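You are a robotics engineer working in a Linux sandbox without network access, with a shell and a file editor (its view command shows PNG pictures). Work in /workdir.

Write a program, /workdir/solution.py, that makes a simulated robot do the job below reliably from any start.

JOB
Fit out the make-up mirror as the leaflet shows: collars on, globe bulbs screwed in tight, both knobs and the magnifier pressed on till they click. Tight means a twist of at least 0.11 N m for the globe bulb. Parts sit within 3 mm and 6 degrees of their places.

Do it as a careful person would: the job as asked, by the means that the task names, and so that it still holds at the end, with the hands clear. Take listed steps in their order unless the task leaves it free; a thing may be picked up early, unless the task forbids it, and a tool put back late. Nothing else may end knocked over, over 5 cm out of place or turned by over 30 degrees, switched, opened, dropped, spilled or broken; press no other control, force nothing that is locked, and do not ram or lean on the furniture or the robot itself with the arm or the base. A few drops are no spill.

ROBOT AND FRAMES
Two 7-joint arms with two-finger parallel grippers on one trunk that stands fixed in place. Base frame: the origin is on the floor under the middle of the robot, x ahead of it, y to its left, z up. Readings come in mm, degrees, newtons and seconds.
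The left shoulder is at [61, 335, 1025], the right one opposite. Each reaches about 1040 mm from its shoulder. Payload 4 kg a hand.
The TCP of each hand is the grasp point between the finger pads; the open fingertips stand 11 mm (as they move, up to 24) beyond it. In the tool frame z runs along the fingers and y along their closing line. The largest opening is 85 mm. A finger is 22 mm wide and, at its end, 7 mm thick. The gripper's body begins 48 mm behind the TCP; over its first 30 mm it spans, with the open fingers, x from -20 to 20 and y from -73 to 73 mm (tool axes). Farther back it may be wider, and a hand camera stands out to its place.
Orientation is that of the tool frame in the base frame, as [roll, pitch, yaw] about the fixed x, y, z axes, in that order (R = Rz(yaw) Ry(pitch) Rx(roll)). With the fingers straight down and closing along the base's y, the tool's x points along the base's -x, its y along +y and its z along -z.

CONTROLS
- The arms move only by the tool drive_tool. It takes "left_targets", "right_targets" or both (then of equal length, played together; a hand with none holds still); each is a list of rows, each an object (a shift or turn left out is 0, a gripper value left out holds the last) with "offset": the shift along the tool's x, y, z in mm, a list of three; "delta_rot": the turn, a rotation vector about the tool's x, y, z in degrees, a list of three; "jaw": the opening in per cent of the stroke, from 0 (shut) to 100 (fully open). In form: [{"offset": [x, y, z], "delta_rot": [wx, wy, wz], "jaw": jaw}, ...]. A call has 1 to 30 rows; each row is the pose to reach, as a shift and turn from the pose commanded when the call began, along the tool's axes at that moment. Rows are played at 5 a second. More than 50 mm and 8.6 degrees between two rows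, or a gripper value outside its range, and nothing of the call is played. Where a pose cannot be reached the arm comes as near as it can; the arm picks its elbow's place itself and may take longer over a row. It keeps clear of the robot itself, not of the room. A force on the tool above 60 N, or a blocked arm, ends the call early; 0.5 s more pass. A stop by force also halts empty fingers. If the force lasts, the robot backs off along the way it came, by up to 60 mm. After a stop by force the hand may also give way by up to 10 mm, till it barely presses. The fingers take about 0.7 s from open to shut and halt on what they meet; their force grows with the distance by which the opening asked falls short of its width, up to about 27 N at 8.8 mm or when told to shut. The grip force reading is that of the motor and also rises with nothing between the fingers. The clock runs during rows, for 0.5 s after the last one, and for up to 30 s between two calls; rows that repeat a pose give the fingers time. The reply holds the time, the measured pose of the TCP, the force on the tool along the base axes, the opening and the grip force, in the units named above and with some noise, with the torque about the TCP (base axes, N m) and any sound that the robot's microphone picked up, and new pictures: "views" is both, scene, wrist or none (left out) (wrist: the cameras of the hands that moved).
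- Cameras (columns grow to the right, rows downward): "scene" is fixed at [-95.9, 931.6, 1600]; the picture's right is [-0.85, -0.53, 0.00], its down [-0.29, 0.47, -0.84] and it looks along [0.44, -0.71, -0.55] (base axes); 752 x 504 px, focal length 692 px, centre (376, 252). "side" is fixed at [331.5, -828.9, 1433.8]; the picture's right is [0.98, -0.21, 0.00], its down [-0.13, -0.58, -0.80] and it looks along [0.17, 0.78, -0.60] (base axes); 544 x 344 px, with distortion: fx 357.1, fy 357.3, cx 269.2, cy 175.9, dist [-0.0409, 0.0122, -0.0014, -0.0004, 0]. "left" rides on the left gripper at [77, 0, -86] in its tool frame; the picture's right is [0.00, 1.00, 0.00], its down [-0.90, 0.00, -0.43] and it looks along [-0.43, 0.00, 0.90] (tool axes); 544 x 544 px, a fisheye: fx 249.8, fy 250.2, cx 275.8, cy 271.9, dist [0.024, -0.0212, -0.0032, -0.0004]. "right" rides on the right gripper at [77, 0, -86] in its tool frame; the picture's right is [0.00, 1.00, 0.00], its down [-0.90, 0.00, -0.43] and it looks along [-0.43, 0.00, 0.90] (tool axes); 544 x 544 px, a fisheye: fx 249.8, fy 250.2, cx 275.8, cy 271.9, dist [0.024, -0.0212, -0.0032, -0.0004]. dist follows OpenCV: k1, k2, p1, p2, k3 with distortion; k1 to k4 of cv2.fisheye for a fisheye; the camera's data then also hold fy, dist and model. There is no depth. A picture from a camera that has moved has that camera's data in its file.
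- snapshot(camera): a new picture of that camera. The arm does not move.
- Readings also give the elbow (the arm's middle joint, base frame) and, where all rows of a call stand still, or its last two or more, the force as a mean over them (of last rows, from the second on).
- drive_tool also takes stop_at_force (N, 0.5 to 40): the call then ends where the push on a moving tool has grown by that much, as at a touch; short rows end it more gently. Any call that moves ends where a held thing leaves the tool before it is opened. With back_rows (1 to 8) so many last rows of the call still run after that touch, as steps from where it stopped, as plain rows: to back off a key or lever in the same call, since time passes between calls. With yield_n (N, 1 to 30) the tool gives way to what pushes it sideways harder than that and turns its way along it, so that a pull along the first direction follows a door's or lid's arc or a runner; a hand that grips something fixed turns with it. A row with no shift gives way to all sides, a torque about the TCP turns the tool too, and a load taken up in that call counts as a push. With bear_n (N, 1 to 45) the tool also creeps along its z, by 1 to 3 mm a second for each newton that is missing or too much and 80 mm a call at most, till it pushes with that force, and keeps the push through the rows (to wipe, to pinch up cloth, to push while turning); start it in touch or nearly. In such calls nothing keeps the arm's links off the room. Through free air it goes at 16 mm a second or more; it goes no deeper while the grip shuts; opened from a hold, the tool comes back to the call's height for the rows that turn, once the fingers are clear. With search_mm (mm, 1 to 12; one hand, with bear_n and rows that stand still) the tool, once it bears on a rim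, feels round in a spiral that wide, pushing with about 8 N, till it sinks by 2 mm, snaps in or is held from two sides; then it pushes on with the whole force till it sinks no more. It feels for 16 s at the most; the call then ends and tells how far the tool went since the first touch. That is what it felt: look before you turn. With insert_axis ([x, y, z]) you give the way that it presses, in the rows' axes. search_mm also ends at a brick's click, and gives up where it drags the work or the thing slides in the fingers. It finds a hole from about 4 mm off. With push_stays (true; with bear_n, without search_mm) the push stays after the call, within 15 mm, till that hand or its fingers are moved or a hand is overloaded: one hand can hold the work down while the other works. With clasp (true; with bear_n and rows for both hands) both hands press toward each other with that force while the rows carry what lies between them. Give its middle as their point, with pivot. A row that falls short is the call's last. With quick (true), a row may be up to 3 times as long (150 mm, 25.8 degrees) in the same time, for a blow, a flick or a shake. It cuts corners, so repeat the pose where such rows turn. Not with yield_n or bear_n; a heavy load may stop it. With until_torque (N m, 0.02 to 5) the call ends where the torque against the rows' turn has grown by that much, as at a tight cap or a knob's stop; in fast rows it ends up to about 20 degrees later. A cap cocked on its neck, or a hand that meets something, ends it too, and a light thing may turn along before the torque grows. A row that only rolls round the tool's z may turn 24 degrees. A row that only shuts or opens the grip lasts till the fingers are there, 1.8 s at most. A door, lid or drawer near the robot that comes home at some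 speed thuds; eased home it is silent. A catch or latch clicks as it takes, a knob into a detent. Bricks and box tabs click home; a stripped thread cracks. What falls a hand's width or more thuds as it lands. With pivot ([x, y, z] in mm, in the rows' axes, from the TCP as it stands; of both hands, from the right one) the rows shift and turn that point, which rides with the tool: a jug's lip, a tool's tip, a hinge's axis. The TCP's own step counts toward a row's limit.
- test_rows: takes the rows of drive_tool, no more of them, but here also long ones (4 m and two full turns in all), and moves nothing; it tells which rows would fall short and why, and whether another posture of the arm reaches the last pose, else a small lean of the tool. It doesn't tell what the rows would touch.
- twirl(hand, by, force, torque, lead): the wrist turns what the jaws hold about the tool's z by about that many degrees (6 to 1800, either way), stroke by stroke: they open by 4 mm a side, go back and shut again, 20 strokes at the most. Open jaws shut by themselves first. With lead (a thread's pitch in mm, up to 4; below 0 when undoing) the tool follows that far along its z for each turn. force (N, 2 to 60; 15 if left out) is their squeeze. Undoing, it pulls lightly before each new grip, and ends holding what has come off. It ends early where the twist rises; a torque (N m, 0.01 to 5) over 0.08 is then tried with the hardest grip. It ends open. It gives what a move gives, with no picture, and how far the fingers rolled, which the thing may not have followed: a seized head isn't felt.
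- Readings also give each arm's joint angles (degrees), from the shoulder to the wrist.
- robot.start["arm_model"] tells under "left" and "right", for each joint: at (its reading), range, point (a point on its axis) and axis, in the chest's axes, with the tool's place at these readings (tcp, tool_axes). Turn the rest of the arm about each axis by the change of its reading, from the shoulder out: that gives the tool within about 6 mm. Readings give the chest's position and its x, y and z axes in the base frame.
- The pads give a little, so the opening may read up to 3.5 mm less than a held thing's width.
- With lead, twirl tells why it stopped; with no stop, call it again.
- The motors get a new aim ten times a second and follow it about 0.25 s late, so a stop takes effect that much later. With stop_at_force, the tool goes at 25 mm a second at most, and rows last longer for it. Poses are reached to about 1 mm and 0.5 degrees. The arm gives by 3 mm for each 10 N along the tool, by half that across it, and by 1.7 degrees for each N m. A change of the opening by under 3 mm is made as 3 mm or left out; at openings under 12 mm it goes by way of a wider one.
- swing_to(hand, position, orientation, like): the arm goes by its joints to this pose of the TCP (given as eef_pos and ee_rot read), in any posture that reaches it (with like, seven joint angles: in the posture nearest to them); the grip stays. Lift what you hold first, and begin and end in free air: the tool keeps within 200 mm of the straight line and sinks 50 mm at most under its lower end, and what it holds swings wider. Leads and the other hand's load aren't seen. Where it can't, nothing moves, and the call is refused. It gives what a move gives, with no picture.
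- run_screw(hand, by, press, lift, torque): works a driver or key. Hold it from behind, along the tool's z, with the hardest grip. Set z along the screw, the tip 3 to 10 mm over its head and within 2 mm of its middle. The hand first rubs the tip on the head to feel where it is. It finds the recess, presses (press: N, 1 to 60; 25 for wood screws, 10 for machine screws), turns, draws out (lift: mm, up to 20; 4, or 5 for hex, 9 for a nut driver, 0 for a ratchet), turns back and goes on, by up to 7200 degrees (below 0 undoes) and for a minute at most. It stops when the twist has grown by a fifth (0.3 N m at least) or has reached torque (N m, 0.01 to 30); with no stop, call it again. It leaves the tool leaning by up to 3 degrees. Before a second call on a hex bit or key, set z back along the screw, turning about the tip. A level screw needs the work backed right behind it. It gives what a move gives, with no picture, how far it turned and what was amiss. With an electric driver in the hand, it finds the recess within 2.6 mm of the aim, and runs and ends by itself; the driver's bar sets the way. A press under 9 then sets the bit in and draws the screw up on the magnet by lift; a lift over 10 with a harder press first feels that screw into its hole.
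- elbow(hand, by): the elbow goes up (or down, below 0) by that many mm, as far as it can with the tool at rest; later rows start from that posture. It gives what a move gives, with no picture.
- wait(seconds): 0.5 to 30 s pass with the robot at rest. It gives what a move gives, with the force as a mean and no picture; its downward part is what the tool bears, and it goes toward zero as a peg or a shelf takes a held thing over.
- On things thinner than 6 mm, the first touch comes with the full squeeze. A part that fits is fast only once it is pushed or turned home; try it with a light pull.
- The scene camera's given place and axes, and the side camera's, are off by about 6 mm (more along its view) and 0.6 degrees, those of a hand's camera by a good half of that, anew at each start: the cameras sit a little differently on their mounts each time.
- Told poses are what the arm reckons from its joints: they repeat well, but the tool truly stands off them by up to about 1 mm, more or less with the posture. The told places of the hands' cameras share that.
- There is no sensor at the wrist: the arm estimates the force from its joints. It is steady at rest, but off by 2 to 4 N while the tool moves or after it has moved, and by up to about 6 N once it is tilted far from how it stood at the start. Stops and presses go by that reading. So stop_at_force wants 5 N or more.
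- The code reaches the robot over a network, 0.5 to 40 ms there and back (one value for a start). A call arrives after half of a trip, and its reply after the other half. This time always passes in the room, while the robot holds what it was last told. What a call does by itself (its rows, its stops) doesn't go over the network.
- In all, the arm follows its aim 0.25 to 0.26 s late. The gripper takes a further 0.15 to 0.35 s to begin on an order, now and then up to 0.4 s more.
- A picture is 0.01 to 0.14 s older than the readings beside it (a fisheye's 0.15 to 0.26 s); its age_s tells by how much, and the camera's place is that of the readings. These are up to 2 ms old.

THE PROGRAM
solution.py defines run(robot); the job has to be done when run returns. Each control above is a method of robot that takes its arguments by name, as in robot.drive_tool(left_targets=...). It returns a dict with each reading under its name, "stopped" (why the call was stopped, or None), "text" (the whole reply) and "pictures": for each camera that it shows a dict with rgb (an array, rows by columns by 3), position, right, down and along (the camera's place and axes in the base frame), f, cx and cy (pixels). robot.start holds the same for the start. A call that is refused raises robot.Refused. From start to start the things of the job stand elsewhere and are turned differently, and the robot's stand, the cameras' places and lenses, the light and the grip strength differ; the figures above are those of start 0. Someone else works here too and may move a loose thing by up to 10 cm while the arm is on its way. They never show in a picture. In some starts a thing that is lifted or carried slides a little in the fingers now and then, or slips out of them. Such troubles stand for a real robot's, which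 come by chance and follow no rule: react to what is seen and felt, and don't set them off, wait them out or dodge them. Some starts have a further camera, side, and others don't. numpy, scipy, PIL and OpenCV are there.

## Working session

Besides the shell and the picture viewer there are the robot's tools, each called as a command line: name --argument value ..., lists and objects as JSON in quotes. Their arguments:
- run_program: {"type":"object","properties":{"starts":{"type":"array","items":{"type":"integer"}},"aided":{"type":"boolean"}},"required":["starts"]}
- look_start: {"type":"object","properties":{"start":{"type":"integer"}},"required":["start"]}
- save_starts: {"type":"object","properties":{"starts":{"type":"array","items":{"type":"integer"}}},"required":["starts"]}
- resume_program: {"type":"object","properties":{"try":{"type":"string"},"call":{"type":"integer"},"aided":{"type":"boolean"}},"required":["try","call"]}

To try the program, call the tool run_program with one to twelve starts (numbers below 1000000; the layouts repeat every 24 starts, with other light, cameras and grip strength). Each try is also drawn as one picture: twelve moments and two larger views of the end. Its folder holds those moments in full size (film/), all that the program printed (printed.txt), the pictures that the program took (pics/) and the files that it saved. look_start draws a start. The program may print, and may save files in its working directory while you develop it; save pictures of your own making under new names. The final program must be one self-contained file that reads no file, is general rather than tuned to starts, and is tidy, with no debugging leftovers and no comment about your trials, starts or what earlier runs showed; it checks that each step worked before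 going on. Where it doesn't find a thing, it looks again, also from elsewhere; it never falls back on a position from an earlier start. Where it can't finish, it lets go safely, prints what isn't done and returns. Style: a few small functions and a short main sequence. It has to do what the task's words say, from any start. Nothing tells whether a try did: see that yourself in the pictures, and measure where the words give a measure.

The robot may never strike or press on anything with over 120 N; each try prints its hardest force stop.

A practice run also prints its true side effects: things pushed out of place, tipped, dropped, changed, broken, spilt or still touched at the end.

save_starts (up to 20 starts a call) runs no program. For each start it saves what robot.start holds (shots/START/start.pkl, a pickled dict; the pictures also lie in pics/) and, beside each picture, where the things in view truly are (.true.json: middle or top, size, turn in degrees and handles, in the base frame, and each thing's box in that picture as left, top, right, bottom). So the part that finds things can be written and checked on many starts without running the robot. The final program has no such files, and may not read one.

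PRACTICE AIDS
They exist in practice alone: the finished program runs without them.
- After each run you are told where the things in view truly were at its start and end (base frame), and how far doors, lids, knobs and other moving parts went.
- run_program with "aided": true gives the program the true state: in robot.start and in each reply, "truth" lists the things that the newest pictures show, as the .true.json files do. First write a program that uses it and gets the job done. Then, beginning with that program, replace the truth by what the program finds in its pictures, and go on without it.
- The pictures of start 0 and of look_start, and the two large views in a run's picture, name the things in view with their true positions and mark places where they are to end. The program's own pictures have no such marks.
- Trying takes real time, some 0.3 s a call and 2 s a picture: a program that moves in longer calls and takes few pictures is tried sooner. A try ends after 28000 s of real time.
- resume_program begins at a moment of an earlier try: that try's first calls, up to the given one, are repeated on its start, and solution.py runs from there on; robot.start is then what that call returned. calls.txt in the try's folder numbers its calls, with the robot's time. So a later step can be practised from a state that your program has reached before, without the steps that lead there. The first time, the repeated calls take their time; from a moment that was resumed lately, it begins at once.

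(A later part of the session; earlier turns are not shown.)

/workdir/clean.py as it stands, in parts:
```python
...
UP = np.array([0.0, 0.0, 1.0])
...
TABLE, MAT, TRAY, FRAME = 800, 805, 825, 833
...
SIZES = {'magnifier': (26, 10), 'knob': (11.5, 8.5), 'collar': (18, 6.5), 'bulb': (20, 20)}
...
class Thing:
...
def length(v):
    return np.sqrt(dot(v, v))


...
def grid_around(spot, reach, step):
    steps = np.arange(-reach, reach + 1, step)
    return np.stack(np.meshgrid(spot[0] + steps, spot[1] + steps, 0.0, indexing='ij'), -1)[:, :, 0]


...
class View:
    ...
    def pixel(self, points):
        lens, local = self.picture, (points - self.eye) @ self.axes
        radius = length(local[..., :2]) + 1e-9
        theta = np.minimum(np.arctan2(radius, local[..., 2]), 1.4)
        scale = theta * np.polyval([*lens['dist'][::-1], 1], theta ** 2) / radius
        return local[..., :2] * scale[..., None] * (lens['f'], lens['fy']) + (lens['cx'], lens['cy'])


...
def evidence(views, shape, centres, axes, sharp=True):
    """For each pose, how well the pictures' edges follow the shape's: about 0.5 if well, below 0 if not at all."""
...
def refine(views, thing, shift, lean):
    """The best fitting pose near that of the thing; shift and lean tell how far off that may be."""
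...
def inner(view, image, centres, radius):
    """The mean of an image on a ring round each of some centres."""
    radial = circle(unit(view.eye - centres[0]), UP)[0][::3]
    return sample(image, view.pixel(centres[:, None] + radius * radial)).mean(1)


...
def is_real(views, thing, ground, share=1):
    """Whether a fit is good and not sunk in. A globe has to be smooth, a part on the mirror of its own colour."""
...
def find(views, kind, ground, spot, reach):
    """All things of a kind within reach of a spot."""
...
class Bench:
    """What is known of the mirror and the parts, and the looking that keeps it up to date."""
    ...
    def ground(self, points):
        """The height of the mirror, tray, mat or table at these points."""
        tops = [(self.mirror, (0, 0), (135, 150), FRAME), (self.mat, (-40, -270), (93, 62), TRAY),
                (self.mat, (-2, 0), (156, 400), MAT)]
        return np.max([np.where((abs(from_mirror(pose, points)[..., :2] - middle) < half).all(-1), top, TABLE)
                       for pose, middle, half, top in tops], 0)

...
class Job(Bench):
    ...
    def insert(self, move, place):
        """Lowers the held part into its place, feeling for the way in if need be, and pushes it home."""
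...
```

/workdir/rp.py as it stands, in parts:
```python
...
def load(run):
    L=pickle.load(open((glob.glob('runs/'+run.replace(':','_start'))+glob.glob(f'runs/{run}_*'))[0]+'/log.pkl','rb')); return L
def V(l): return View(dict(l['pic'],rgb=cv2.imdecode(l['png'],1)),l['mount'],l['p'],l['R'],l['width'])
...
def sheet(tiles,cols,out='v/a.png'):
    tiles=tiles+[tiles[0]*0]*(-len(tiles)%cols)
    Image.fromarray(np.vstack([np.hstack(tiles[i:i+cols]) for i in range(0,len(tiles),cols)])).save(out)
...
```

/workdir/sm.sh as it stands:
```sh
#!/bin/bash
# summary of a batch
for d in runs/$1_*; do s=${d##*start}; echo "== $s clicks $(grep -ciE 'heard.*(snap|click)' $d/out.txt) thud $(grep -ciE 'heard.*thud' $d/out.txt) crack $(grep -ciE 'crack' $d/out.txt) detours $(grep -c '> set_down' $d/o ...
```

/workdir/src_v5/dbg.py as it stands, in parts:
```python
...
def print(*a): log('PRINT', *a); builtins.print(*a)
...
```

run_program --starts '[20000,20001,20002,20003,20004,20005,20006,20007,20008,20009,20010,20011]'

```text
start 20000: the program ran to its end; ended at 1864 s after 1131 calls; force stops 0; side effects: none; picture: runs/028_start20000/film.png
truly, at the start (base frame, mm): make-up mirror middle [625.0, -30.0, 827.0], turned -90.0 degrees; brass collar middle [554.0, 194.0, 811.0], turned 179.0 degrees; brass collar middle [515.0, 250.0, 811.0], turned -90.0 degrees; brass collar middle [614.0, 181.0, 811.0], turned 156.0 degrees; brass collar middle [580.0, 250.0, 811.0], turned -90.0 degrees; brass collar middle [671.0, 198.0, 811.0], turned 5.0 degrees; brass collar middle [657.0, 303.0, 811.0], turned 30.0 degrees; globe bulb middle [500.0, -202.0, 821.0], turned 94.0 degrees; globe bulb middle [585.0, -269.0, 841.0], turned -90.0 degrees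; globe bulb middle [647.0, -269.0, 841.0], turned -90.0 degrees; globe bulb middle [495.0, -388.0, 825.0], turned -58.0 degrees; globe bulb middle [564.0, -391.0, 822.0], turned -135.0 degrees; globe bulb middle [715.0, -316.0, 822.0], turned 25.0 degrees; dimmer knob middle [507.0, 305.0, 814.0], turned -9.0 degrees; dimmer knob middle [691.0, 360.0, 814.0], turned 54.0 degrees; spot magnifier middle [573.0, 332.0, 815.0], turned 155.0 degrees
truly, at the end (base frame, mm): make-up mirror middle [625.0, -29.0, 827.0], turned -90.0 degrees; brass collar middle [569.0, 88.0, 839.0], turned 169.0 degrees; brass collar middle [645.0, -147.0, 839.0], turned -120.0 degrees; brass collar middle [645.0, 88.0, 839.0], turned 156.0 degrees; brass collar middle [720.0, -148.0, 839.0], turned -120.0 degrees; brass collar middle [720.0, 88.0, 839.0], turned -5.0 degrees; brass collar middle [570.0, -147.0, 839.0], turned -10.0 degrees; globe bulb middle [570.0, -147.0, 867.0], turned 23.0 degrees; globe bulb middle [645.0, 89.0, 867.0], turned 124.0 degrees; globe bulb middle [720.0, 89.0, 867.0], turned 113.0 degrees; globe bulb middle [645.0, -147.0, 867.0], turned -1.0 degrees; globe bulb middle [720.0, -147.0, 867.0], turned 30.0 degrees; globe bulb middle [570.0, 89.0, 867.0], turned -37.0 degrees; dimmer knob middle [525.0, -91.0, 842.0], turned -88.0 degrees; dimmer knob middle [525.0, 33.0, 842.0], turned 4.0 degrees; spot magnifier middle [527.0, -29.0, 843.0], turned 84.0 degrees

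start 20001: the program ran to its end; ended at 2933 s after 2165 calls; force stops 0; side effects: none; picture: runs/028_start20001/film.png
truly, at the start (base frame, mm): make-up mirror middle [625.0, 70.0, 827.0], turned -90.0 degrees; brass collar middle [515.0, 285.0, 811.0], turned -90.0 degrees; brass collar middle [512.0, 364.0, 811.0], turned 165.0 degrees; brass collar middle [579.0, 307.0, 811.0], turned 148.0 degrees; brass collar middle [652.0, 472.0, 810.0], turned 42.0 degrees; brass collar middle [682.0, 270.0, 811.0], turned -54.0 degrees; brass collar middle [654.0, 357.0, 811.0], turned 167.0 degrees; globe bulb middle [487.0, -124.0, 821.0], turned -175.0 degrees; globe bulb middle [585.0, -169.0, 841.0], turned -90.0 degrees; globe bulb middle [654.0, -120.0, 826.0], turned 90.0 degrees; globe bulb middle [577.0, -303.0, 822.0], turned -75.0 degrees; globe bulb middle [585.0, -231.0, 841.0], turned -90.0 degrees; globe bulb middle [706.0, -297.0, 822.0], turned -39.0 degrees; dimmer knob middle [477.0, 419.0, 814.0], turned -114.0 degrees; dimmer knob middle [655.0, 420.0, 814.0], turned -90.0 degrees; spot magnifier middle [582.0, 420.0, 815.0], turned -90.0 degrees
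truly, at the end (base frame, mm): make-up mirror middle [628.0, 69.0, 827.0], turned -90.0 degrees; brass collar middle [573.0, 187.0, 839.0], turned -99.0 degrees; brass collar middle [647.0, -49.0, 839.0], turned 135.0 degrees; brass collar middle [648.0, 187.0, 839.0], turned 137.0 degrees; brass collar middle [573.0, -49.0, 839.0], turned -6.0 degrees; brass collar middle [723.0, 187.0, 839.0], turned -54.0 degrees; brass collar middle [723.0, -49.0, 839.0], turned 136.0 degrees; globe bulb middle [573.0, 187.0, 867.0], turned 54.0 degrees; globe bulb middle [723.0, 187.0, 867.0], turned 132.0 degrees; globe bulb middle [573.0, -49.0, 867.0], turned 18.0 degrees; globe bulb middle [648.0, -49.0, 867.0], turned -53.0 degrees; globe bulb middle [648.0, 187.0, 867.0], turned 121.0 degrees; globe bulb middle [723.0, -49.0, 867.0], turned -110.0 degrees; dimmer knob middle [528.0, 7.0, 842.0], turned 147.0 degrees; dimmer knob middle [528.0, 131.0, 842.0], turned -49.0 degrees; spot magnifier middle [530.0, 69.0, 843.0], turned -130.0 degrees

start 20002: the program ran to its end; ended at 1949 s after 1193 calls; force stops 0; side effects: none; picture: runs/028_start20002/film.png
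truly, at the start (base frame, mm): make-up mirror middle [675.0, -80.0, 827.0], turned -90.0 degrees; brass collar middle [565.0, 135.0, 811.0], turned -90.0 degrees; brass collar middle [565.0, 200.0, 811.0], turned -90.0 degrees; brass collar middle [630.0, 135.0, 811.0], turned -90.0 degrees; brass collar middle [630.0, 200.0, 811.0], turned -90.0 degrees; brass collar middle [695.0, 135.0, 811.0], turned -90.0 degrees; brass collar middle [695.0, 200.0, 811.0], turned -90.0 degrees; globe bulb middle [573.0, -319.0, 841.0], turned -90.0 degrees; globe bulb middle [638.0, -271.0, 826.0], turned 96.0 degrees; globe bulb middle [703.0, -271.0, 826.0], turned 122.0 degrees; globe bulb middle [622.0, -426.0, 826.0], turned -82.0 degrees; globe bulb middle [560.0, -458.0, 822.0], turned 29.0 degrees; globe bulb middle [684.0, -494.0, 817.0], turned -120.0 degrees; dimmer knob middle [532.0, 324.0, 812.0], turned -39.0 degrees; dimmer knob middle [727.0, 311.0, 814.0], turned -54.0 degrees; spot magnifier middle [632.0, 270.0, 815.0], turned -90.0 degrees
truly, at the end (base frame, mm): make-up mirror middle [675.0, -80.0, 827.0], turned -90.0 degrees; brass collar middle [620.0, 37.0, 839.0], turned -101.0 degrees; brass collar middle [621.0, -198.0, 839.0], turned -119.0 degrees; brass collar middle [695.0, 38.0, 839.0], turned -103.0 degrees; brass collar middle [696.0, -199.0, 839.0], turned -119.0 degrees; brass collar middle [770.0, 37.0, 839.0], turned -91.0 degrees; brass collar middle [771.0, -198.0, 839.0], turned -119.0 degrees; globe bulb middle [770.0, 38.0, 867.0], turned 123.0 degrees; globe bulb middle [621.0, -198.0, 867.0], turned 13.0 degrees; globe bulb middle [696.0, -198.0, 867.0], turned 1.0 degrees; globe bulb middle [620.0, 38.0, 867.0], turned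 33.0 degrees; globe bulb middle [771.0, -198.0, 867.0], turned 102.0 degrees; globe bulb middle [695.0, 38.0, 867.0], turned 106.0 degrees; dimmer knob middle [576.0, -143.0, 842.0], turned -127.0 degrees; dimmer knob middle [575.0, -19.0, 842.0], turned -104.0 degrees; spot magnifier middle [577.0, -81.0, 843.0], turned -120.0 degrees

start 20003: the program ran to its end; ended at 1723 s after 1044 calls; force stops 0; side effects: none; picture: runs/028_start20003/film.png
truly, at the start (base frame, mm): make-up mirror middle [675.0, -80.0, 827.0], turned -90.0 degrees; brass collar middle [565.0, 135.0, 811.0], turned -90.0 degrees; brass collar middle [565.0, 200.0, 811.0], turned -90.0 degrees; brass collar middle [630.0, 135.0, 811.0], turned -90.0 degrees; brass collar middle [639.0, 235.0, 811.0], turned 57.0 degrees; brass collar middle [693.0, 109.0, 811.0], turned -23.0 degrees; brass collar middle [715.0, 190.0, 811.0], turned 158.0 degrees; globe bulb middle [573.0, -319.0, 841.0], turned -90.0 degrees; globe bulb middle [635.0, -319.0, 841.0], turned -90.0 degrees; globe bulb middle [697.0, -319.0, 841.0], turned -90.0 degrees; globe bulb middle [652.0, -476.0, 819.0], turned -88.0 degrees; globe bulb middle [635.0, -381.0, 841.0], turned -90.0 degrees; globe bulb middle [562.0, -420.0, 837.0], turned -131.0 degrees; dimmer knob middle [551.0, 282.0, 814.0], turned -176.0 degrees; dimmer knob middle [715.0, 309.0, 814.0], turned 101.0 degrees; spot magnifier middle [627.0, 305.0, 815.0], turned 170.0 degrees
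truly, at the end (base frame, mm): make-up mirror middle [676.0, -82.0, 827.0], turned -90.0 degrees; brass collar middle [622.0, 36.0, 839.0], turned -102.0 degrees; brass collar middle [695.0, -201.0, 839.0], turned -111.0 degrees; brass collar middle [697.0, 35.0, 839.0], turned -101.0 degrees; brass collar middle [619.0, -200.0, 839.0], turned 26.0 degrees; brass collar middle [772.0, 35.0, 839.0], turned 17.0 degrees; brass collar middle [769.0, -201.0, 839.0], turned 127.0 degrees; globe bulb middle [622.0, 36.0, 867.0], turned 123.0 degrees; globe bulb middle [697.0, 35.0, 867.0], turned 167.0 degrees; globe bulb middle [772.0, 35.0, 867.0], turned 122.0 degrees; globe bulb middle [620.0, -200.0, 867.0], turned 69.0 degrees; globe bulb middle [770.0, -201.0, 867.0], turned 103.0 degrees; globe bulb middle [695.0, -201.0, 867.0], turned 71.0 degrees; dimmer knob middle [575.0, -144.0, 842.0], turned 133.0 degrees; dimmer knob middle [576.0, -20.0, 842.0], turned 21.0 degrees; spot magnifier middle [578.0, -82.0, 843.0], turned 130.0 degrees

start 20004: the program ran to its end; ended at 1914 s after 1132 calls; force stops 0; side effects: none; picture: runs/028_start20004/film.png
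truly, at the start (base frame, mm): make-up mirror middle [625.0, -80.0, 827.0], turned -90.0 degrees; brass collar middle [515.0, 135.0, 811.0], turned -90.0 degrees; brass collar middle [515.0, 200.0, 811.0], turned -90.0 degrees; brass collar middle [580.0, 107.0, 811.0], turned 69.0 degrees; brass collar middle [580.0, 200.0, 811.0], turned -90.0 degrees; brass collar middle [648.0, 114.0, 811.0], turned 95.0 degrees; brass collar middle [676.0, 184.0, 811.0], turned -156.0 degrees; globe bulb middle [523.0, -319.0, 841.0], turned -90.0 degrees; globe bulb middle [585.0, -319.0, 841.0], turned -90.0 degrees; globe bulb middle [647.0, -319.0, 841.0], turned -90.0 degrees; globe bulb middle [661.0, -478.0, 819.0], turned -77.0 degrees; globe bulb middle [508.0, -431.0, 827.0], turned -29.0 degrees; globe bulb middle [478.0, -523.0, 817.0], turned 127.0 degrees; dimmer knob middle [487.0, 295.0, 814.0], turned -47.0 degrees; dimmer knob middle [655.0, 270.0, 814.0], turned -90.0 degrees; spot magnifier middle [582.0, 270.0, 815.0], turned -90.0 degrees
truly, at the end (base frame, mm): make-up mirror middle [627.0, -80.0, 827.0], turned -90.0 degrees; brass collar middle [571.0, 37.0, 839.0], turned -102.0 degrees; brass collar middle [573.0, -199.0, 839.0], turned -123.0 degrees; brass collar middle [646.0, 38.0, 839.0], turned 100.0 degrees; brass collar middle [647.0, -198.0, 839.0], turned -118.0 degrees; brass collar middle [721.0, 39.0, 839.0], turned 94.0 degrees; brass collar middle [722.0, -197.0, 839.0], turned -178.0 degrees; globe bulb middle [571.0, 38.0, 867.0], turned 131.0 degrees; globe bulb middle [646.0, 38.0, 867.0], turned 123.0 degrees; globe bulb middle [721.0, 38.0, 867.0], turned 123.0 degrees; globe bulb middle [723.0, -198.0, 867.0], turned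 41.0 degrees; globe bulb middle [648.0, -198.0, 867.0], turned -11.0 degrees; globe bulb middle [573.0, -198.0, 867.0], turned 29.0 degrees; dimmer knob middle [527.0, -19.0, 842.0], turned -116.0 degrees; dimmer knob middle [527.0, -143.0, 842.0], turned -165.0 degrees; spot magnifier middle [529.0, -81.0, 843.0], turned -139.0 degrees

start 20005: the program ran to its end; ended at 1810 s after 1103 calls; force stops 0; side effects: none; picture: runs/028_start20005/film.png
truly, at the start (base frame, mm): make-up mirror middle [725.0, 20.0, 827.0], turned -90.0 degrees; brass collar middle [615.0, 235.0, 811.0], turned -90.0 degrees; brass collar middle [615.0, 300.0, 811.0], turned -90.0 degrees; brass collar middle [680.0, 235.0, 811.0], turned -90.0 degrees; brass collar middle [680.0, 300.0, 811.0], turned -90.0 degrees; brass collar middle [745.0, 235.0, 811.0], turned -90.0 degrees; brass collar middle [745.0, 300.0, 811.0], turned -90.0 degrees; globe bulb middle [623.0, -219.0, 841.0], turned -90.0 degrees; globe bulb middle [685.0, -219.0, 841.0], turned -90.0 degrees; globe bulb middle [747.0, -219.0, 841.0], turned -90.0 degrees; globe bulb middle [623.0, -281.0, 841.0], turned -90.0 degrees; globe bulb middle [635.0, -431.0, 817.0], turned -67.0 degrees; globe bulb middle [740.0, -338.0, 826.0], turned -122.0 degrees; dimmer knob middle [564.0, 286.0, 812.0], turned -132.0 degrees; dimmer knob middle [787.0, 351.0, 814.0], turned 104.0 degrees; spot magnifier middle [663.0, 411.0, 815.0], turned -118.0 degrees
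truly, at the end (base frame, mm): make-up mirror middle [728.0, 20.0, 827.0], turned -90.0 degrees; brass collar middle [674.0, 138.0, 839.0], turned -99.0 degrees; brass collar middle [674.0, -97.0, 839.0], turned -130.0 degrees; brass collar middle [749.0, 138.0, 839.0], turned -100.0 degrees; brass collar middle [749.0, -97.0, 839.0], turned -120.0 degrees; brass collar middle [823.0, 138.0, 839.0], turned -89.0 degrees; brass collar middle [823.0, -97.0, 839.0], turned -119.0 degrees; globe bulb middle [673.0, 138.0, 867.0], turned 133.0 degrees; globe bulb middle [748.0, 138.0, 867.0], turned 113.0 degrees; globe bulb middle [823.0, 138.0, 867.0], turned 124.0 degrees; globe bulb middle [824.0, -98.0, 867.0], turned 102.0 degrees; globe bulb middle [749.0, -98.0, 867.0], turned -174.0 degrees; globe bulb middle [674.0, -98.0, 867.0], turned 157.0 degrees; dimmer knob middle [628.0, -42.0, 842.0], turned 178.0 degrees; dimmer knob middle [628.0, 82.0, 842.0], turned 47.0 degrees; spot magnifier middle [630.0, 20.0, 843.0], turned -159.0 degrees

start 20006: the program ran to its end; ended at 1927 s after 1173 calls; force stops 0; side effects: none; picture: runs/028_start20006/film.png
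truly, at the start (base frame, mm): make-up mirror middle [725.0, -80.0, 827.0], turned -90.0 degrees; brass collar middle [615.0, 135.0, 811.0], turned -90.0 degrees; brass collar middle [615.0, 200.0, 811.0], turned -90.0 degrees; brass collar middle [682.0, 111.0, 811.0], turned 149.0 degrees; brass collar middle [781.0, 262.0, 811.0], turned -3.0 degrees; brass collar middle [772.0, 109.0, 811.0], turned -47.0 degrees; brass collar middle [745.0, 200.0, 811.0], turned -90.0 degrees; globe bulb middle [623.0, -319.0, 841.0], turned -90.0 degrees; globe bulb middle [685.0, -319.0, 841.0], turned -90.0 degrees; globe bulb middle [737.0, -270.0, 827.0], turned 152.0 degrees; globe bulb middle [680.0, -496.0, 828.0], turned -102.0 degrees; globe bulb middle [685.0, -381.0, 841.0], turned -90.0 degrees; globe bulb middle [606.0, -446.0, 822.0], turned -69.0 degrees; dimmer knob middle [623.0, 326.0, 811.0], turned -139.0 degrees; dimmer knob middle [750.0, 321.0, 812.0], turned -134.0 degrees; spot magnifier middle [714.0, 260.0, 815.0], turned 6.0 degrees
truly, at the end (base frame, mm): make-up mirror middle [727.0, -81.0, 827.0], turned -90.0 degrees; brass collar middle [672.0, 37.0, 839.0], turned -102.0 degrees; brass collar middle [748.0, -199.0, 839.0], turned -119.0 degrees; brass collar middle [747.0, 37.0, 839.0], turned 178.0 degrees; brass collar middle [672.0, -199.0, 839.0], turned -32.0 degrees; brass collar middle [823.0, 37.0, 839.0], turned -59.0 degrees; brass collar middle [823.0, -199.0, 839.0], turned -120.0 degrees; globe bulb middle [747.0, 37.0, 867.0], turned 122.0 degrees; globe bulb middle [822.0, 37.0, 867.0], turned 122.0 degrees; globe bulb middle [822.0, -199.0, 867.0], turned 15.0 degrees; globe bulb middle [672.0, -199.0, 867.0], turned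 44.0 degrees; globe bulb middle [672.0, 37.0, 867.0], turned 125.0 degrees; globe bulb middle [747.0, -199.0, 867.0], turned 86.0 degrees; dimmer knob middle [627.0, -143.0, 842.0], turned 130.0 degrees; dimmer knob middle [627.0, -19.0, 842.0], turned 175.0 degrees; spot magnifier middle [629.0, -81.0, 843.0], turned -24.0 degrees

start 20007: the program ran to its end; ended at 1803 s after 1130 calls; force stops 0; side effects: none; picture: runs/028_start20007/film.png
truly, at the start (base frame, mm): make-up mirror middle [675.0, -80.0, 827.0], turned -90.0 degrees; brass collar middle [563.0, 124.0, 811.0], turned 90.0 degrees; brass collar middle [565.0, 200.0, 811.0], turned -90.0 degrees; brass collar middle [630.0, 135.0, 811.0], turned -90.0 degrees; brass collar middle [630.0, 200.0, 811.0], turned -90.0 degrees; brass collar middle [695.0, 135.0, 811.0], turned -90.0 degrees; brass collar middle [711.0, 214.0, 811.0], turned 177.0 degrees; globe bulb middle [573.0, -319.0, 841.0], turned -90.0 degrees; globe bulb middle [635.0, -319.0, 841.0], turned -90.0 degrees; globe bulb middle [697.0, -319.0, 841.0], turned -90.0 degrees; globe bulb middle [625.0, -448.0, 822.0], turned 12.0 degrees; globe bulb middle [688.0, -520.0, 817.0], turned -119.0 degrees; globe bulb middle [550.0, -468.0, 819.0], turned -99.0 degrees; dimmer knob middle [544.0, 278.0, 814.0], turned 47.0 degrees; dimmer knob middle [688.0, 310.0, 814.0], turned 102.0 degrees; spot magnifier middle [632.0, 270.0, 815.0], turned -90.0 degrees
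truly, at the end (base frame, mm): make-up mirror middle [676.0, -81.0, 827.0], turned -90.0 degrees; brass collar middle [621.0, 37.0, 839.0], turned 80.0 degrees; brass collar middle [620.0, -198.0, 839.0], turned -119.0 degrees; brass collar middle [696.0, 37.0, 839.0], turned -102.0 degrees; brass collar middle [695.0, -199.0, 839.0], turned -119.0 degrees; brass collar middle [771.0, 37.0, 839.0], turned -101.0 degrees; brass collar middle [770.0, -199.0, 839.0], turned 148.0 degrees; globe bulb middle [621.0, 37.0, 867.0], turned 124.0 degrees; globe bulb middle [696.0, 37.0, 867.0], turned 123.0 degrees; globe bulb middle [771.0, 37.0, 867.0], turned 123.0 degrees; globe bulb middle [770.0, -199.0, 867.0], turned -7.0 degrees; globe bulb middle [620.0, -199.0, 867.0], turned 28.0 degrees; globe bulb middle [695.0, -199.0, 867.0], turned 61.0 degrees; dimmer knob middle [576.0, -143.0, 842.0], turned -23.0 degrees; dimmer knob middle [576.0, -19.0, 842.0], turned 55.0 degrees; spot magnifier middle [578.0, -81.0, 843.0], turned -120.0 degrees

start 20008: the program ran to its end; ended at 1745 s after 1053 calls; force stops 0; side effects: none; picture: runs/028_start20008/film.png
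truly, at the start (base frame, mm): make-up mirror middle [625.0, 20.0, 827.0], turned -90.0 degrees; brass collar middle [515.0, 235.0, 811.0], turned -90.0 degrees; brass collar middle [515.0, 300.0, 811.0], turned -90.0 degrees; brass collar middle [580.0, 235.0, 811.0], turned -90.0 degrees; brass collar middle [580.0, 300.0, 811.0], turned -90.0 degrees; brass collar middle [645.0, 208.0, 811.0], turned -112.0 degrees; brass collar middle [658.0, 422.0, 810.0], turned -151.0 degrees; globe bulb middle [523.0, -219.0, 841.0], turned -90.0 degrees; globe bulb middle [585.0, -219.0, 841.0], turned -90.0 degrees; globe bulb middle [647.0, -219.0, 841.0], turned -90.0 degrees; globe bulb middle [523.0, -281.0, 841.0], turned -90.0 degrees; globe bulb middle [522.0, -337.0, 821.0], turned 161.0 degrees; globe bulb middle [598.0, -356.0, 821.0], turned -159.0 degrees; dimmer knob middle [514.0, 422.0, 812.0], turned 156.0 degrees; dimmer knob middle [655.0, 338.0, 814.0], turned -156.0 degrees; spot magnifier middle [581.0, 394.0, 815.0], turned -168.0 degrees
truly, at the end (base frame, mm): make-up mirror middle [627.0, 19.0, 827.0], turned -90.0 degrees; brass collar middle [572.0, 137.0, 839.0], turned -97.0 degrees; brass collar middle [646.0, -99.0, 839.0], turned -130.0 degrees; brass collar middle [647.0, 137.0, 839.0], turned -98.0 degrees; brass collar middle [721.0, -99.0, 839.0], turned -120.0 degrees; brass collar middle [722.0, 136.0, 839.0], turned -82.0 degrees; brass collar middle [572.0, -99.0, 839.0], turned 154.0 degrees; globe bulb middle [572.0, 137.0, 867.0], turned 133.0 degrees; globe bulb middle [647.0, 137.0, 867.0], turned 122.0 degrees; globe bulb middle [722.0, 136.0, 867.0], turned 122.0 degrees; globe bulb middle [722.0, -100.0, 867.0],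 turned 102.0 degrees; globe bulb middle [572.0, -99.0, 867.0], turned 35.0 degrees; globe bulb middle [647.0, -99.0, 867.0], turned 61.0 degrees; dimmer knob middle [527.0, 81.0, 842.0], turned 145.0 degrees; dimmer knob middle [527.0, -43.0, 842.0], turned 145.0 degrees; spot magnifier middle [529.0, 19.0, 843.0], turned 152.0 degrees

start 20009: the program ran to its end; ended at 1960 s after 1198 calls; force stops 0; side effects: none; picture: runs/028_start20009/film.png
truly, at the start (base frame, mm): make-up mirror middle [625.0, 20.0, 827.0], turned -90.0 degrees; brass collar middle [515.0, 235.0, 811.0], turned -90.0 degrees; brass collar middle [515.0, 300.0, 811.0], turned -90.0 degrees; brass collar middle [580.0, 235.0, 811.0], turned -90.0 degrees; brass collar middle [580.0, 300.0, 811.0], turned -90.0 degrees; brass collar middle [681.0, 238.0, 811.0], turned -174.0 degrees; brass collar middle [645.0, 300.0, 811.0], turned -90.0 degrees; globe bulb middle [523.0, -219.0, 841.0], turned -90.0 degrees; globe bulb middle [585.0, -219.0, 841.0], turned -90.0 degrees; globe bulb middle [647.0, -219.0, 841.0], turned -90.0 degrees; globe bulb middle [575.0, -467.0, 817.0], turned 113.0 degrees; globe bulb middle [548.0, -423.0, 817.0], turned 159.0 degrees; globe bulb middle [647.0, -281.0, 841.0], turned -90.0 degrees; dimmer knob middle [510.0, 370.0, 814.0], turned -90.0 degrees; dimmer knob middle [690.0, 349.0, 814.0], turned 44.0 degrees; spot magnifier middle [582.0, 370.0, 815.0], turned -90.0 degrees
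truly, at the end (base frame, mm): make-up mirror middle [626.0, 18.0, 827.0], turned -90.0 degrees; brass collar middle [571.0, 137.0, 839.0], turned -99.0 degrees; brass collar middle [570.0, -99.0, 839.0], turned -130.0 degrees; brass collar middle [646.0, 136.0, 839.0], turned -53.0 degrees; brass collar middle [645.0, -100.0, 839.0], turned -131.0 degrees; brass collar middle [721.0, 136.0, 839.0], turned 176.0 degrees; brass collar middle [720.0, -101.0, 839.0], turned -120.0 degrees; globe bulb middle [571.0, 137.0, 867.0], turned 122.0 degrees; globe bulb middle [646.0, 136.0, 867.0], turned 124.0 degrees; globe bulb middle [721.0, 136.0, 867.0], turned 134.0 degrees; globe bulb middle [645.0, -100.0, 867.0], turned 106.0 degrees; globe bulb middle [570.0, -99.0, 867.0], turned 91.0 degrees; globe bulb middle [720.0, -100.0, 867.0], turned 102.0 degrees; dimmer knob middle [525.0, -43.0, 842.0], turned -166.0 degrees; dimmer knob middle [526.0, 81.0, 842.0], turned -38.0 degrees; spot magnifier middle [528.0, 19.0, 843.0], turned -120.0 degrees

start 20010: the program ran to its end; ended at 1901 s after 1157 calls; force stops 0; side effects: none; picture: runs/028_start20010/film.png
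truly, at the start (base frame, mm): make-up mirror middle [675.0, -30.0, 827.0], turned -90.0 degrees; brass collar middle [567.0, 309.0, 811.0], turned -152.0 degrees; brass collar middle [565.0, 250.0, 811.0], turned -90.0 degrees; brass collar middle [630.0, 185.0, 811.0], turned -90.0 degrees; brass collar middle [630.0, 250.0, 811.0], turned -90.0 degrees; brass collar middle [695.0, 185.0, 811.0], turned -90.0 degrees; brass collar middle [724.0, 247.0, 811.0], turned 171.0 degrees; globe bulb middle [573.0, -269.0, 841.0], turned -90.0 degrees; globe bulb middle [635.0, -269.0, 841.0], turned -90.0 degrees; globe bulb middle [697.0, -269.0, 841.0], turned -90.0 degrees; globe bulb middle [724.0, -424.0, 819.0], turned -97.0 degrees; globe bulb middle [571.0, -439.0, 827.0], turned -80.0 degrees; globe bulb middle [622.0, -385.0, 821.0], turned -136.0 degrees; dimmer knob middle [511.0, 330.0, 811.0], turned -163.0 degrees; dimmer knob middle [706.0, 298.0, 814.0], turned -163.0 degrees; spot magnifier middle [652.0, 345.0, 815.0], turned 91.0 degrees
truly, at the end (base frame, mm): make-up mirror middle [678.0, -32.0, 827.0], turned -90.0 degrees; brass collar middle [623.0, -150.0, 839.0], turned 167.0 degrees; brass collar middle [698.0, -150.0, 839.0], turned -118.0 degrees; brass collar middle [698.0, 85.0, 839.0], turned -97.0 degrees; brass collar middle [624.0, 86.0, 839.0], turned -98.0 degrees; brass collar middle [774.0, 85.0, 839.0], turned -97.0 degrees; brass collar middle [773.0, -150.0, 839.0], turned 155.0 degrees; globe bulb middle [623.0, 86.0, 867.0], turned 123.0 degrees; globe bulb middle [698.0, 86.0, 867.0], turned 112.0 degrees; globe bulb middle [773.0, 86.0, 867.0], turned 110.0 degrees; globe bulb middle [773.0, -150.0, 867.0], turned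 3.0 degrees; globe bulb middle [623.0, -150.0, 867.0], turned 6.0 degrees; globe bulb middle [698.0, -150.0, 867.0], turned 52.0 degrees; dimmer knob middle [578.0, 30.0, 842.0], turned 167.0 degrees; dimmer knob middle [578.0, -94.0, 842.0], turned 138.0 degrees; spot magnifier middle [580.0, -32.0, 843.0], turned 53.0 degrees

start 20011: the program ran to its end; ended at 1753 s after 1071 calls; force stops 0; side effects: none; picture: runs/028_start20011/film.png
truly, at the start (base frame, mm): make-up mirror middle [725.0, -80.0, 827.0], turned -90.0 degrees; brass collar middle [615.0, 135.0, 811.0], turned -90.0 degrees; brass collar middle [615.0, 200.0, 811.0], turned -90.0 degrees; brass collar middle [671.0, 120.0, 811.0], turned -53.0 degrees; brass collar middle [680.0, 200.0, 811.0], turned -90.0 degrees; brass collar middle [745.0, 135.0, 811.0], turned -90.0 degrees; brass collar middle [745.0, 200.0, 811.0], turned -90.0 degrees; globe bulb middle [623.0, -319.0, 841.0], turned -90.0 degrees; globe bulb middle [685.0, -319.0, 841.0], turned -90.0 degrees; globe bulb middle [747.0, -319.0, 841.0], turned -90.0 degrees; globe bulb middle [652.0, -455.0, 821.0], turned -163.0 degrees; globe bulb middle [775.0, -459.0, 821.0], turned -30.0 degrees; globe bulb middle [747.0, -381.0, 841.0], turned -90.0 degrees; dimmer knob middle [592.0, 320.0, 812.0], turned -146.0 degrees; dimmer knob middle [715.0, 313.0, 814.0], turned -134.0 degrees; spot magnifier middle [658.0, 270.0, 815.0], turned 93.0 degrees
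truly, at the end (base frame, mm): make-up mirror middle [725.0, -79.0, 827.0], turned -90.0 degrees; brass collar middle [670.0, 39.0, 839.0], turned -102.0 degrees; brass collar middle [669.0, -198.0, 839.0], turned -119.0 degrees; brass collar middle [745.0, 39.0, 839.0], turned -53.0 degrees; brass collar middle [745.0, -197.0, 839.0], turned -120.0 degrees; brass collar middle [819.0, 38.0, 839.0], turned -91.0 degrees; brass collar middle [819.0, -197.0, 839.0], turned -120.0 degrees; globe bulb middle [670.0, 39.0, 867.0], turned 124.0 degrees; globe bulb middle [745.0, 39.0, 867.0], turned 124.0 degrees; globe bulb middle [820.0, 38.0, 867.0], turned 124.0 degrees; globe bulb middle [669.0, -197.0, 867.0], turned -26.0 degrees; globe bulb middle [744.0, -197.0, 867.0], turned 118.0 degrees; globe bulb middle [819.0, -198.0, 867.0], turned 104.0 degrees; dimmer knob middle [624.0, -141.0, 842.0], turned 156.0 degrees; dimmer knob middle [625.0, -17.0, 842.0], turned 146.0 degrees; spot magnifier middle [627.0, -79.0, 843.0], turned 62.0 degrees
```

```bash
cd /workdir && ./sm.sh 028; grep -cE 'TROUBLE' runs/028_start20001/out.txt; grep -E 'TROUBLE' runs/028_start20001/out.txt
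```

```text
== 20000 clicks 3 thud 0 crack 0 detours 1 turned 906 901 905 902 904 905  
     [62] TROUBLE the magnifier is no longer where it was
== 20001 clicks 3 thud 0 crack 0 detours 1 turned 907 913 914 905 902 908  
     [127] TROUBLE the knob is no longer where it was
     [1251] TROUBLE no loose bulb was found
     [1510] TROUBLE no loose bulb was found
     [1789] TROUBLE no loose bulb was found
== 20002 clicks 3 thud 0 crack 0 detours 2 turned 910 914 910 906 907 904  
== 20003 clicks 3 thud 0 crack 0 detours 0 turned 901 905 904 902 909 901  
== 20004 clicks 3 thud 0 crack 0 detours 0 turned 912 907 916 915 905 904  
     [61] TROUBLE the magnifier is no longer where it was
== 20005 clicks 3 thud 0 crack 0 detours 1 turned 909 908 902 900 913 914  
== 20006 clicks 3 thud 0 crack 0 detours 2 turned 915 908 904 901 909 908  
     [173] TROUBLE the collar is no longer where it was
== 20007 clicks 3 thud 0 crack 0 detours 0 turned 917 903 902 906 905 909  
     [169] TROUBLE the left hand was stopped (stopped in row 3 (left hand): the held thing left the tool; the comma
== 20008 clicks 3 thud 0 crack 0 detours 0 turned 908 906 904 914 908 902  
== 20009 clicks 3 thud 0 crack 0 detours 1 turned 909 903 907 906 907 906  
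     [197] TROUBLE the collar is no longer where it was
     [253] TROUBLE the left hand was stopped (stopped in row 3 (left hand): the held thing left the tool; the comma
== 20010 clicks 3 thud 0 crack 0 detours 1 turned 915 902 908 899 913 906  
     [99] TROUBLE the knob is not in the fingers
== 20011 clicks 3 thud 0 crack 0 detours 0 turned 936 925 909 907 910 902  
4
[127] TROUBLE the knob is no longer where it was
[1251] TROUBLE no loose bulb was found
[1510] TROUBLE no loose bulb was found
[1789] TROUBLE no loose bulb was found
```

```bash
cd /workdir && grep -nE '> (scan|pick|put_on|set_down|recover)|<bulb|TROUBLE' runs/028_start20001/out.txt | awk -F: '$1>0' | grep -vE 'refine|> pick|<knob|<collar' | cut -d: -f2- | cut -c1-140 | sed -n 1,140p | grep -A200 -m1 'put_on bulb'
```

```text
[418] > put_on bulb(95, 118)
[418] > scan [ 539.4 -209.7  820. ]
      <bulb [ 585.2 -230.8  853.6] tilt 0 az 0 s 0.65> 
      <bulb [ 565.7 -299.8  825. ] tilt 78 az 166 s 0.60> 
      <bulb [ 585.2 -168.7  853.4] tilt 0 az 0 s 0.60> 
      <bulb [ 493.1 -113.8  825. ] tilt 77 az 58 s 0.52>
[429] > scan [ 669.4 -210.2  820. ]
      <bulb [ 585.1 -231.1  853.5] tilt 0 az 0 s 0.66> 
      <bulb [ 584.9 -169.1  853.1] tilt 0 az 0 s 0.62> 
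      <bulb [ 662.7 -112.4  825. ] tilt 102 az 38 s 0.55> 
      <bulb [ 700.4 -306.8  825. ] tilt 75 az -125 s 0.54>
[438] > scan [ 584.9 -169.1  853.1]
      <bulb [ 585.3 -230.9  853.5] tilt 0 az 0 s 0.69> 
      <bulb [ 585.3 -168.9  853.4] tilt 0 az 0 s 0.67> 
      <bulb [ 493.7 -113.6  825. ] tilt 75 az 57 s 0.56> 
      <bulb [ 663.  -111.9  825. ] tilt 101 az 39 s 0.56> 
      <bulb [ 565.8 -299.9  825. ] tilt 78 az 166 s 0.54>
[552] > put_on bulb(20, 118)
[552] > scan [ 585.3 -230.9  853.5]
      <bulb [ 585.3 -231.   853.5] tilt 0 az 0 s 0.64> 
      <bulb [ 565.7 -300.   825. ] tilt 76 az 167 s 0.57>
[668] > put_on bulb(-55, 118)
[668] > scan [ 493.7 -113.6  825. ]
      <bulb [ 493.1 -113.3  825. ] tilt 75 az 59 s 0.57>
[783] > put_on bulb(95, -118)
[783] > scan [ 700.4 -306.8  825. ]
      <bulb [ 700.  -306.6  825. ] tilt 77 az -124 s 0.59> 
      <bulb [ 565.7 -300.   825. ] tilt 76 az 167 s 0.57>
[898] > put_on bulb(20, -118)
[898] > scan [ 565.7 -300.   825. ]
      <bulb [ 565.2 -299.8  825. ] tilt 78 az 167 s 0.61>
[1011] > put_on bulb(-55, -118)
[1011] > scan [ 663.  -111.9  825. ]
      <bulb [ 662.9 -112.4  825. ] tilt 102 az 38 s 0.54>
[1027] > set_down (<bulb [ 662.9 -112.4  825. ] tilt 102 az 38 s 0.54>, right, <grip tilt 90 w 13 c 1.0>, R(lean 15 to -106 yaw 39), R(lean 
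[1033] > put_on bulb(-55, -118)
[1033] > scan [ 582.9 -409.6  820.7]
[1043] > scan [ 542.  -350.8  820. ]
      <bulb [ 584.4 -409.   820. ] tilt 77 az 0 s 0.52>
[1052] > scan [ 584.4 -409.   820. ]
[1061] > scan [ 672.  -350.9  820. ]
      <bulb [ 584.9 -409.5  820. ] tilt 77 az 1 s 0.61>
[1070] > scan [ 787.2 -211.   820. ]
[1079] > scan [ 787. -351.  820.]
[1088] > scan [542.3 -70.8 820. ]
[1098] > scan [672.3 -70.9 820. ]
[1107] > scan [ 541.9 -480.8  820. ]
[1117] > scan [ 671.9 -480.9  820. ]
      <bulb [ 584.5 -409.8  820. ] tilt 76 az -3 s 0.56>
[1128] > scan [ 786.9 -481.   820. ]
[1139] > scan [542.5  69.2 820. ]
[1150] > scan [672.5  69.1 820. ]
[1158] > scan [542.7 209.2 820. ]
[1167] > scan [672.7 209.1 820. ]
[1177] > scan [787.8 349.  820. ]
[1186] > scan [543.  489.2 820. ]
[1195] > scan [673.  489.1 820. ]
[1203] > scan [788. 489. 820.]
[1211] > scan [543.1 619.2 820. ]
[1220] > scan [673.1 619.1 820. ]
[1230] > scan [788.1 619.  820. ]
[1240] > scan [ 584.5 -409.8  820. ]
[1251] TROUBLE no loose bulb was found
[1251] > recover bulb(-55, -118)
[1269] > scan [ 517.5 -335.   825. ]
      <bulb [ 584.4 -408.9  820. ] tilt 78 az -0 s 0.51>
[1278] > scan [572.5 -48.8 886. ]
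[1288] > put_on bulb(-55, -118)
[1288] > scan [ 542.2 -210.8  820. ]
[1298] > scan [ 672.2 -211.   820. ]
[1306] > scan [ 542.  -350.8  820. ]
      <bulb [ 584.4 -408.9  820. ] tilt 77 az 0 s 0.50>
[1315] > scan [ 672. -351.  820.]
      <bulb [ 584.7 -409.4  820. ] tilt 82 az -1 s 0.57>
[1324] > scan [ 787.2 -211.2  820. ]
[1332] > scan [ 787.  -351.2  820. ]
[1341] > scan [542.4 -70.8 820. ]
[1350] > scan [672.4 -71.  820. ]
[1359] > scan [ 541.8 -480.8  820. ]
[1369] > scan [ 671.8 -481.   820. ]
[1380] > scan [ 786.8 -481.2  820. ]
[1390] > scan [542.6  69.2 820. ]
[1401] > scan [672.6  69.  820. ]
[1411] > scan [542.9 209.2 820. ]
[1420] > scan [672.9 209.  820. ]
[1429] > scan [543.1 349.2 820. ]
[1438] > scan [673.1 349.  820. ]
[1447] > scan [788.1 348.8 820. ]
[1456] > scan [543.3 489.2 820. ]
[1464] > scan [673.3 489.  820. ]
[1473] > scan [788.3 488.8 820. ]
[1481] > scan [543.5 619.2 820. ]
[1490] > scan [673.5 619.  820. ]
[1501] > scan [788.5 618.8 820. ]
[1510] TROUBLE no loose bulb was found
[1510] > recover bulb(-55, -118)
[1530] > scan [714.5 502.2 825. ]
[1541] > scan [572.3 -48.8 886. ]
[1551] > put_on bulb(-55, -118)
[1551] > scan [ 542.1 -210.7  820. ]
[1560] > scan [ 672.1 -210.9  820. ]
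[1569] > scan [ 541.9 -350.7  820. ]
      <bulb [ 584.7 -409.1  820. ] tilt 76 az 1 s 0.53>
[1578] > scan [ 671.9 -350.9  820. ]
[1587] > scan [ 787.1 -211.1  820. ]
[1596] > scan [ 786.9 -351.1  820. ]
[1604] > scan [542.3 -70.7 820. ]
[1613] > scan [672.3 -70.9 820. ]
[1622] > scan [ 541.8 -480.7  820. ]
[1632] > scan [ 671.8 -480.9  820. ]
      <bulb [ 584.5 -409.8  820. ] tilt 79 az -2 s 0.57>
[1643] > scan [ 786.8 -481.1  820. ]
[1653] > scan [542.5  69.3 820. ]
```

```bash
cd /workdir && grep -nE '< scan' runs/028_start20001/out.txt | sed -n 1,200p | awk -F'[][]' '$2>=1033 && $2<=1290' | head -30 | cut -c1-60 | tr '\n' ' '; cat sh1.py
```

```text
1205:[1043] < scan pic 110  1215:[1052] < scan pic 112  1225:[1061] < scan pic 114  1235:[1070] < scan pic 116  1245:[1079] < scan pic 118 1254:[1088] < scan pic 120 1264:[1098] < scan pic 122 1273:[1107] < scan pic 124 1283:[1117] < scan pic 126 1294:[1128] < scan pic 128  1306:[1139] < scan pic 130 1317:[1150] < scan pic 132 1325:[1158] < scan pic 134 1334:[1167] < scan pic 136 1344:[1177] < scan pic 138 1353:[1186] < scan pic 140 1362:[1195] < scan pic 142 1370:[1203] < scan pic 144 1378:[1211] < scan pic 146 1387:[1220] < scan pic 148 1397:[1230] < scan pic 150 1407:[1240] < scan pic 152 1418:[1251] < scan pic 154  1447:[1278] < scan pic 159  1458:[1288] < scan pic 161 from rp import *
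# sh1.py half size cols  run:start/idx[@x,y,z] ...
h,S,cols=map(int,sys.argv[1:4]); t=[]; Ls={}
for a in sys.argv[4:]:
    r,rest=a.split('/'); L=Ls.setdefault(r,None) or load(r); Ls[r]=L
    idx,_,c=rest.partition('@'); c=np.array(eval(c),float) if c else None
    for i in map(int,idx.split(',')):
        l=L[i]; t.append(draw(V(l),l['fits'],centre=c,h=h if (l['fits'] or c is not None) else 272,S=S))
sheet(t,cols)
```

```bash
cd /workdir && python sh1.py 55 220 6 028:20001/110,111,112,113,114,115,116,117,154,155,128,129@584.5,-409.5,820
cat > f1.py <<'E'
from rp import *
L=load('028:20001')
class B: pass
b=B(); b.mirror=b.mat=np.array([627.5,69.2,0]); g=lambda p: Bench.ground(b,p)
c=np.array([584.5,-409.5,820.2])
for i in (110,112,114,116,128,154):
    vs=[V(L[i]),V(L[i+1])]
    f=refine(vs,Thing('bulb',c,UP),(2,2,4),12)
    print(i,f.centre,round(f.score,2),[float(inner(v,v.rough,f.centre[None],9)[0].round(2)) for v in vs],[float(evidence([v],'bulb',c[None],UP[None],False)[0].round(2)) for v in vs],is_real(vs,f,g),[(t.centre,round(t.score,2)) for t in find(vs,'bulb',g,c,125)])
    print('     ',[(k,t.centre,round(t.score,2)) for k in ('magnifier','knob','collar') for t in find(vs,k,g,c,125)])
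E
python f1.py
```

```text
110 [ 584.6 -409.6  819.3] 0.47 [0.05999999865889549, 0.05999999865889549] [0.14, 0.21] True []
      [('collar', array([ 585.5, -408.3,  823.6]), np.float64(0.32))]
112 [ 585.  -409.2  818.9] 0.52 [0.14000000059604645, 0.07000000029802322] [0.17, 0.15] True [(array([ 585. , -409.3,  818.9]), np.float64(0.5))]
      []
114 [ 584.3 -409.2  819.3] 0.47 [0.05999999865889549, 0.05999999865889549] [0.15, 0.2] True []
      [('collar', array([ 585.1, -408.3,  823.7]), np.float64(0.32))]
116 [ 584.8 -409.6  819.4] 0.61 [0.07999999821186066, 0.07000000029802322] [0.26, 0.25] True [(array([ 584.8, -409.6,  819.3]), np.float64(0.6))]
      []
128 [ 584.4 -409.5  819. ] 0.56 [0.10000000149011612, 0.07000000029802322] [0.2, 0.26] True [(array([ 584.4, -409.5,  819. ]), np.float64(0.57))]
      []
154 [ 584.6 -409.1  819.2] 0.47 [0.05000000074505806, 0.05999999865889549] [0.13, 0.2] True []
      [('collar', array([ 585.1, -407.7,  824.2]), np.float64(0.33)), ('collar', array([ 585.3, -407.4,  823.2]), np.float64(0.33))]
```

View /workdir/v/a.png

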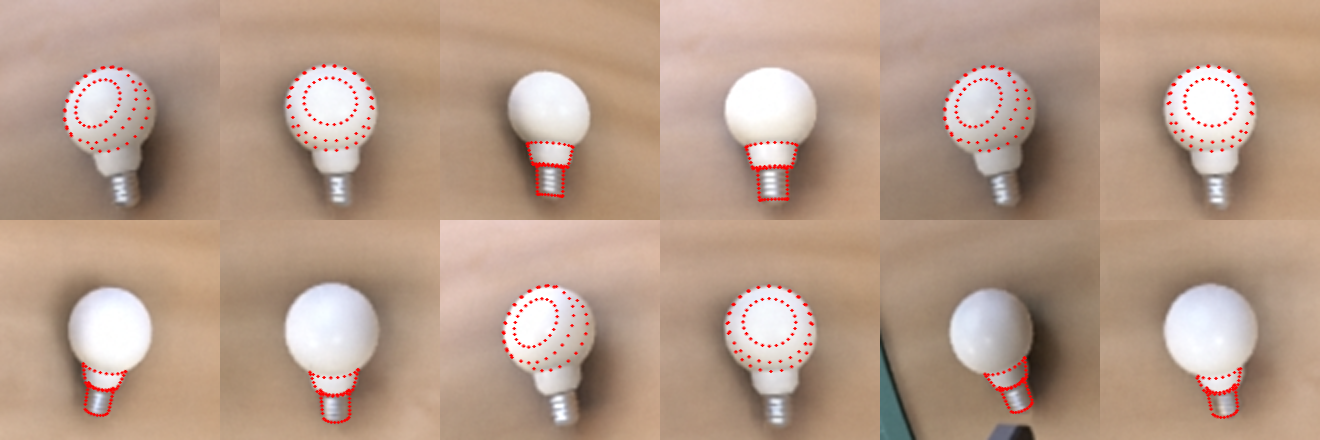

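```bash
cd /workdir && cat > f1.py <<'E'
from rp import *
L=load('028:20001')
class B: pass
b=B(); b.mirror=b.mat=np.array([627.5,69.2,0]); ground=lambda p: Bench.ground(b,p)
c=np.array([584.5,-409.5,820.2]); kind='bulb'
for i in (110,114,154):
    views=[V(L[i]),V(L[i+1])]
    grid = grid_around(c, 125, 2.5)
    inside = length((grid - c)[..., :2]) <= 125
    points = grid[inside] + (np.maximum(ground(grid[inside]), MAT - 2) + SIZES[kind][1])[:, None] * UP
    guesses = []
    for rise in (0, 12, 28):
        scores = np.zeros(inside.shape, np.float32)
        scores[inside] = evidence(views, kind, points + rise * UP, UP + 0 * points, sharp=False)
        peaks = ((scores == cv2.dilate(scores, np.ones((7, 7)))) & (scores > 0.03))[inside]
        guesses += [Thing(kind, p + rise * UP, UP, s) for p, s in zip(points[peaks], scores[inside][peaks])]
    G=sorted(guesses,key=lambda g:-g.score)
    print(i,len(G))
    for r,g in enumerate(G):
        if r<3 or length(g.centre-c)<25:
            f=refine(views,g,(2,2,4),12); print('   ',r,g.centre,round(float(g.score),3),'->',f.centre,round(f.score,2),is_real(views,f,ground))
    for z in (817,819,821,823,825): 
        P=grid_around(c,6,1).reshape(-1,3)+z*UP; s=evidence(views,kind,P,UP+0*P,False); print('      z',z,s.max().round(3),P[s.argmax()])
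E
python f1.py; python - <<'E'
import sys; sys.path.insert(0,'/workdir')
from rp import *
L=load('028:20001'); c=np.array([584.5,-409.5,820.2]); T=[]
for i in (110,111,116):
    v=V(L[i]); u=v.pixel(c).round().astype(int); h=50
    for im in (v.rgb, np.dstack([np.hypot(v.sharp[...,0],v.sharp[...,1])*255]*3), np.dstack([np.hypot(v.blurred[...,0],v.blurred[...,1])*400]*3)):
        T.append(cv2.resize(np.clip(im[u[1]-h:u[1]+h,u[0]-h:u[0]+h],0,255).astype(np.uint8),(300,300),interpolation=cv2.INTER_NEAREST))
sheet(T,3)
E
```

```text
110 4
    0 [ 587. -407.  823.] 0.145 -> [ 588.3 -407.   810.8] 0.29 False
    1 [ 552.  -414.5  823. ] 0.083 -> [ 552.6 -415.7  812.5] 0.16 False
    2 [ 587. -407.  835.] 0.072 -> [ 587.5 -405.9  818.4] 0.24 False
      z 817 0.174 [ 588.5 -406.5  817. ]
      z 819 0.178 [ 585.5 -409.5  819. ]
      z 821 0.168 [ 584.5 -409.5  821. ]
      z 823 0.152 [ 587.5 -406.5  823. ]
      z 825 0.139 [ 587.5 -406.5  825. ]
114 4
    0 [ 587. -407.  823.] 0.159 -> [ 584.4 -409.3  819.2] 0.47 True
    1 [ 552.  -414.5  823. ] 0.088 -> [ 552.9 -415.3  816.2] 0.15 False
    2 [ 587. -407.  835.] 0.086 -> [ 587.1 -405.8  821.3] 0.24 False
      z 817 0.184 [ 588.5 -405.5  817. ]
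      z 819 0.182 [ 585.5 -409.5  819. ]
      z 821 0.176 [ 588.5 -405.5  821. ]
      z 823 0.168 [ 588.5 -405.5  823. ]
      z 825 0.157 [ 587.5 -406.5  825. ]
154 4
    0 [ 587. -407.  823.] 0.157 -> [ 587.8 -405.   818.4] 0.25 False
    1 [ 554.5 -414.5  823. ] 0.089 -> [ 553.4 -416.5  812.4] 0.22 False
    2 [ 584.5 -409.5  835. ] 0.075 -> [ 587.1 -405.4  822.5] 0.24 False
      z 817 0.187 [ 589.5 -405.5  817. ]
      z 819 0.184 [ 588.5 -405.5  819. ]
      z 821 0.179 [ 588.5 -405.5  821. ]
      z 823 0.168 [ 588.5 -405.5  823. ]
      z 825 0.156 [ 587.5 -405.5  825. ]
```

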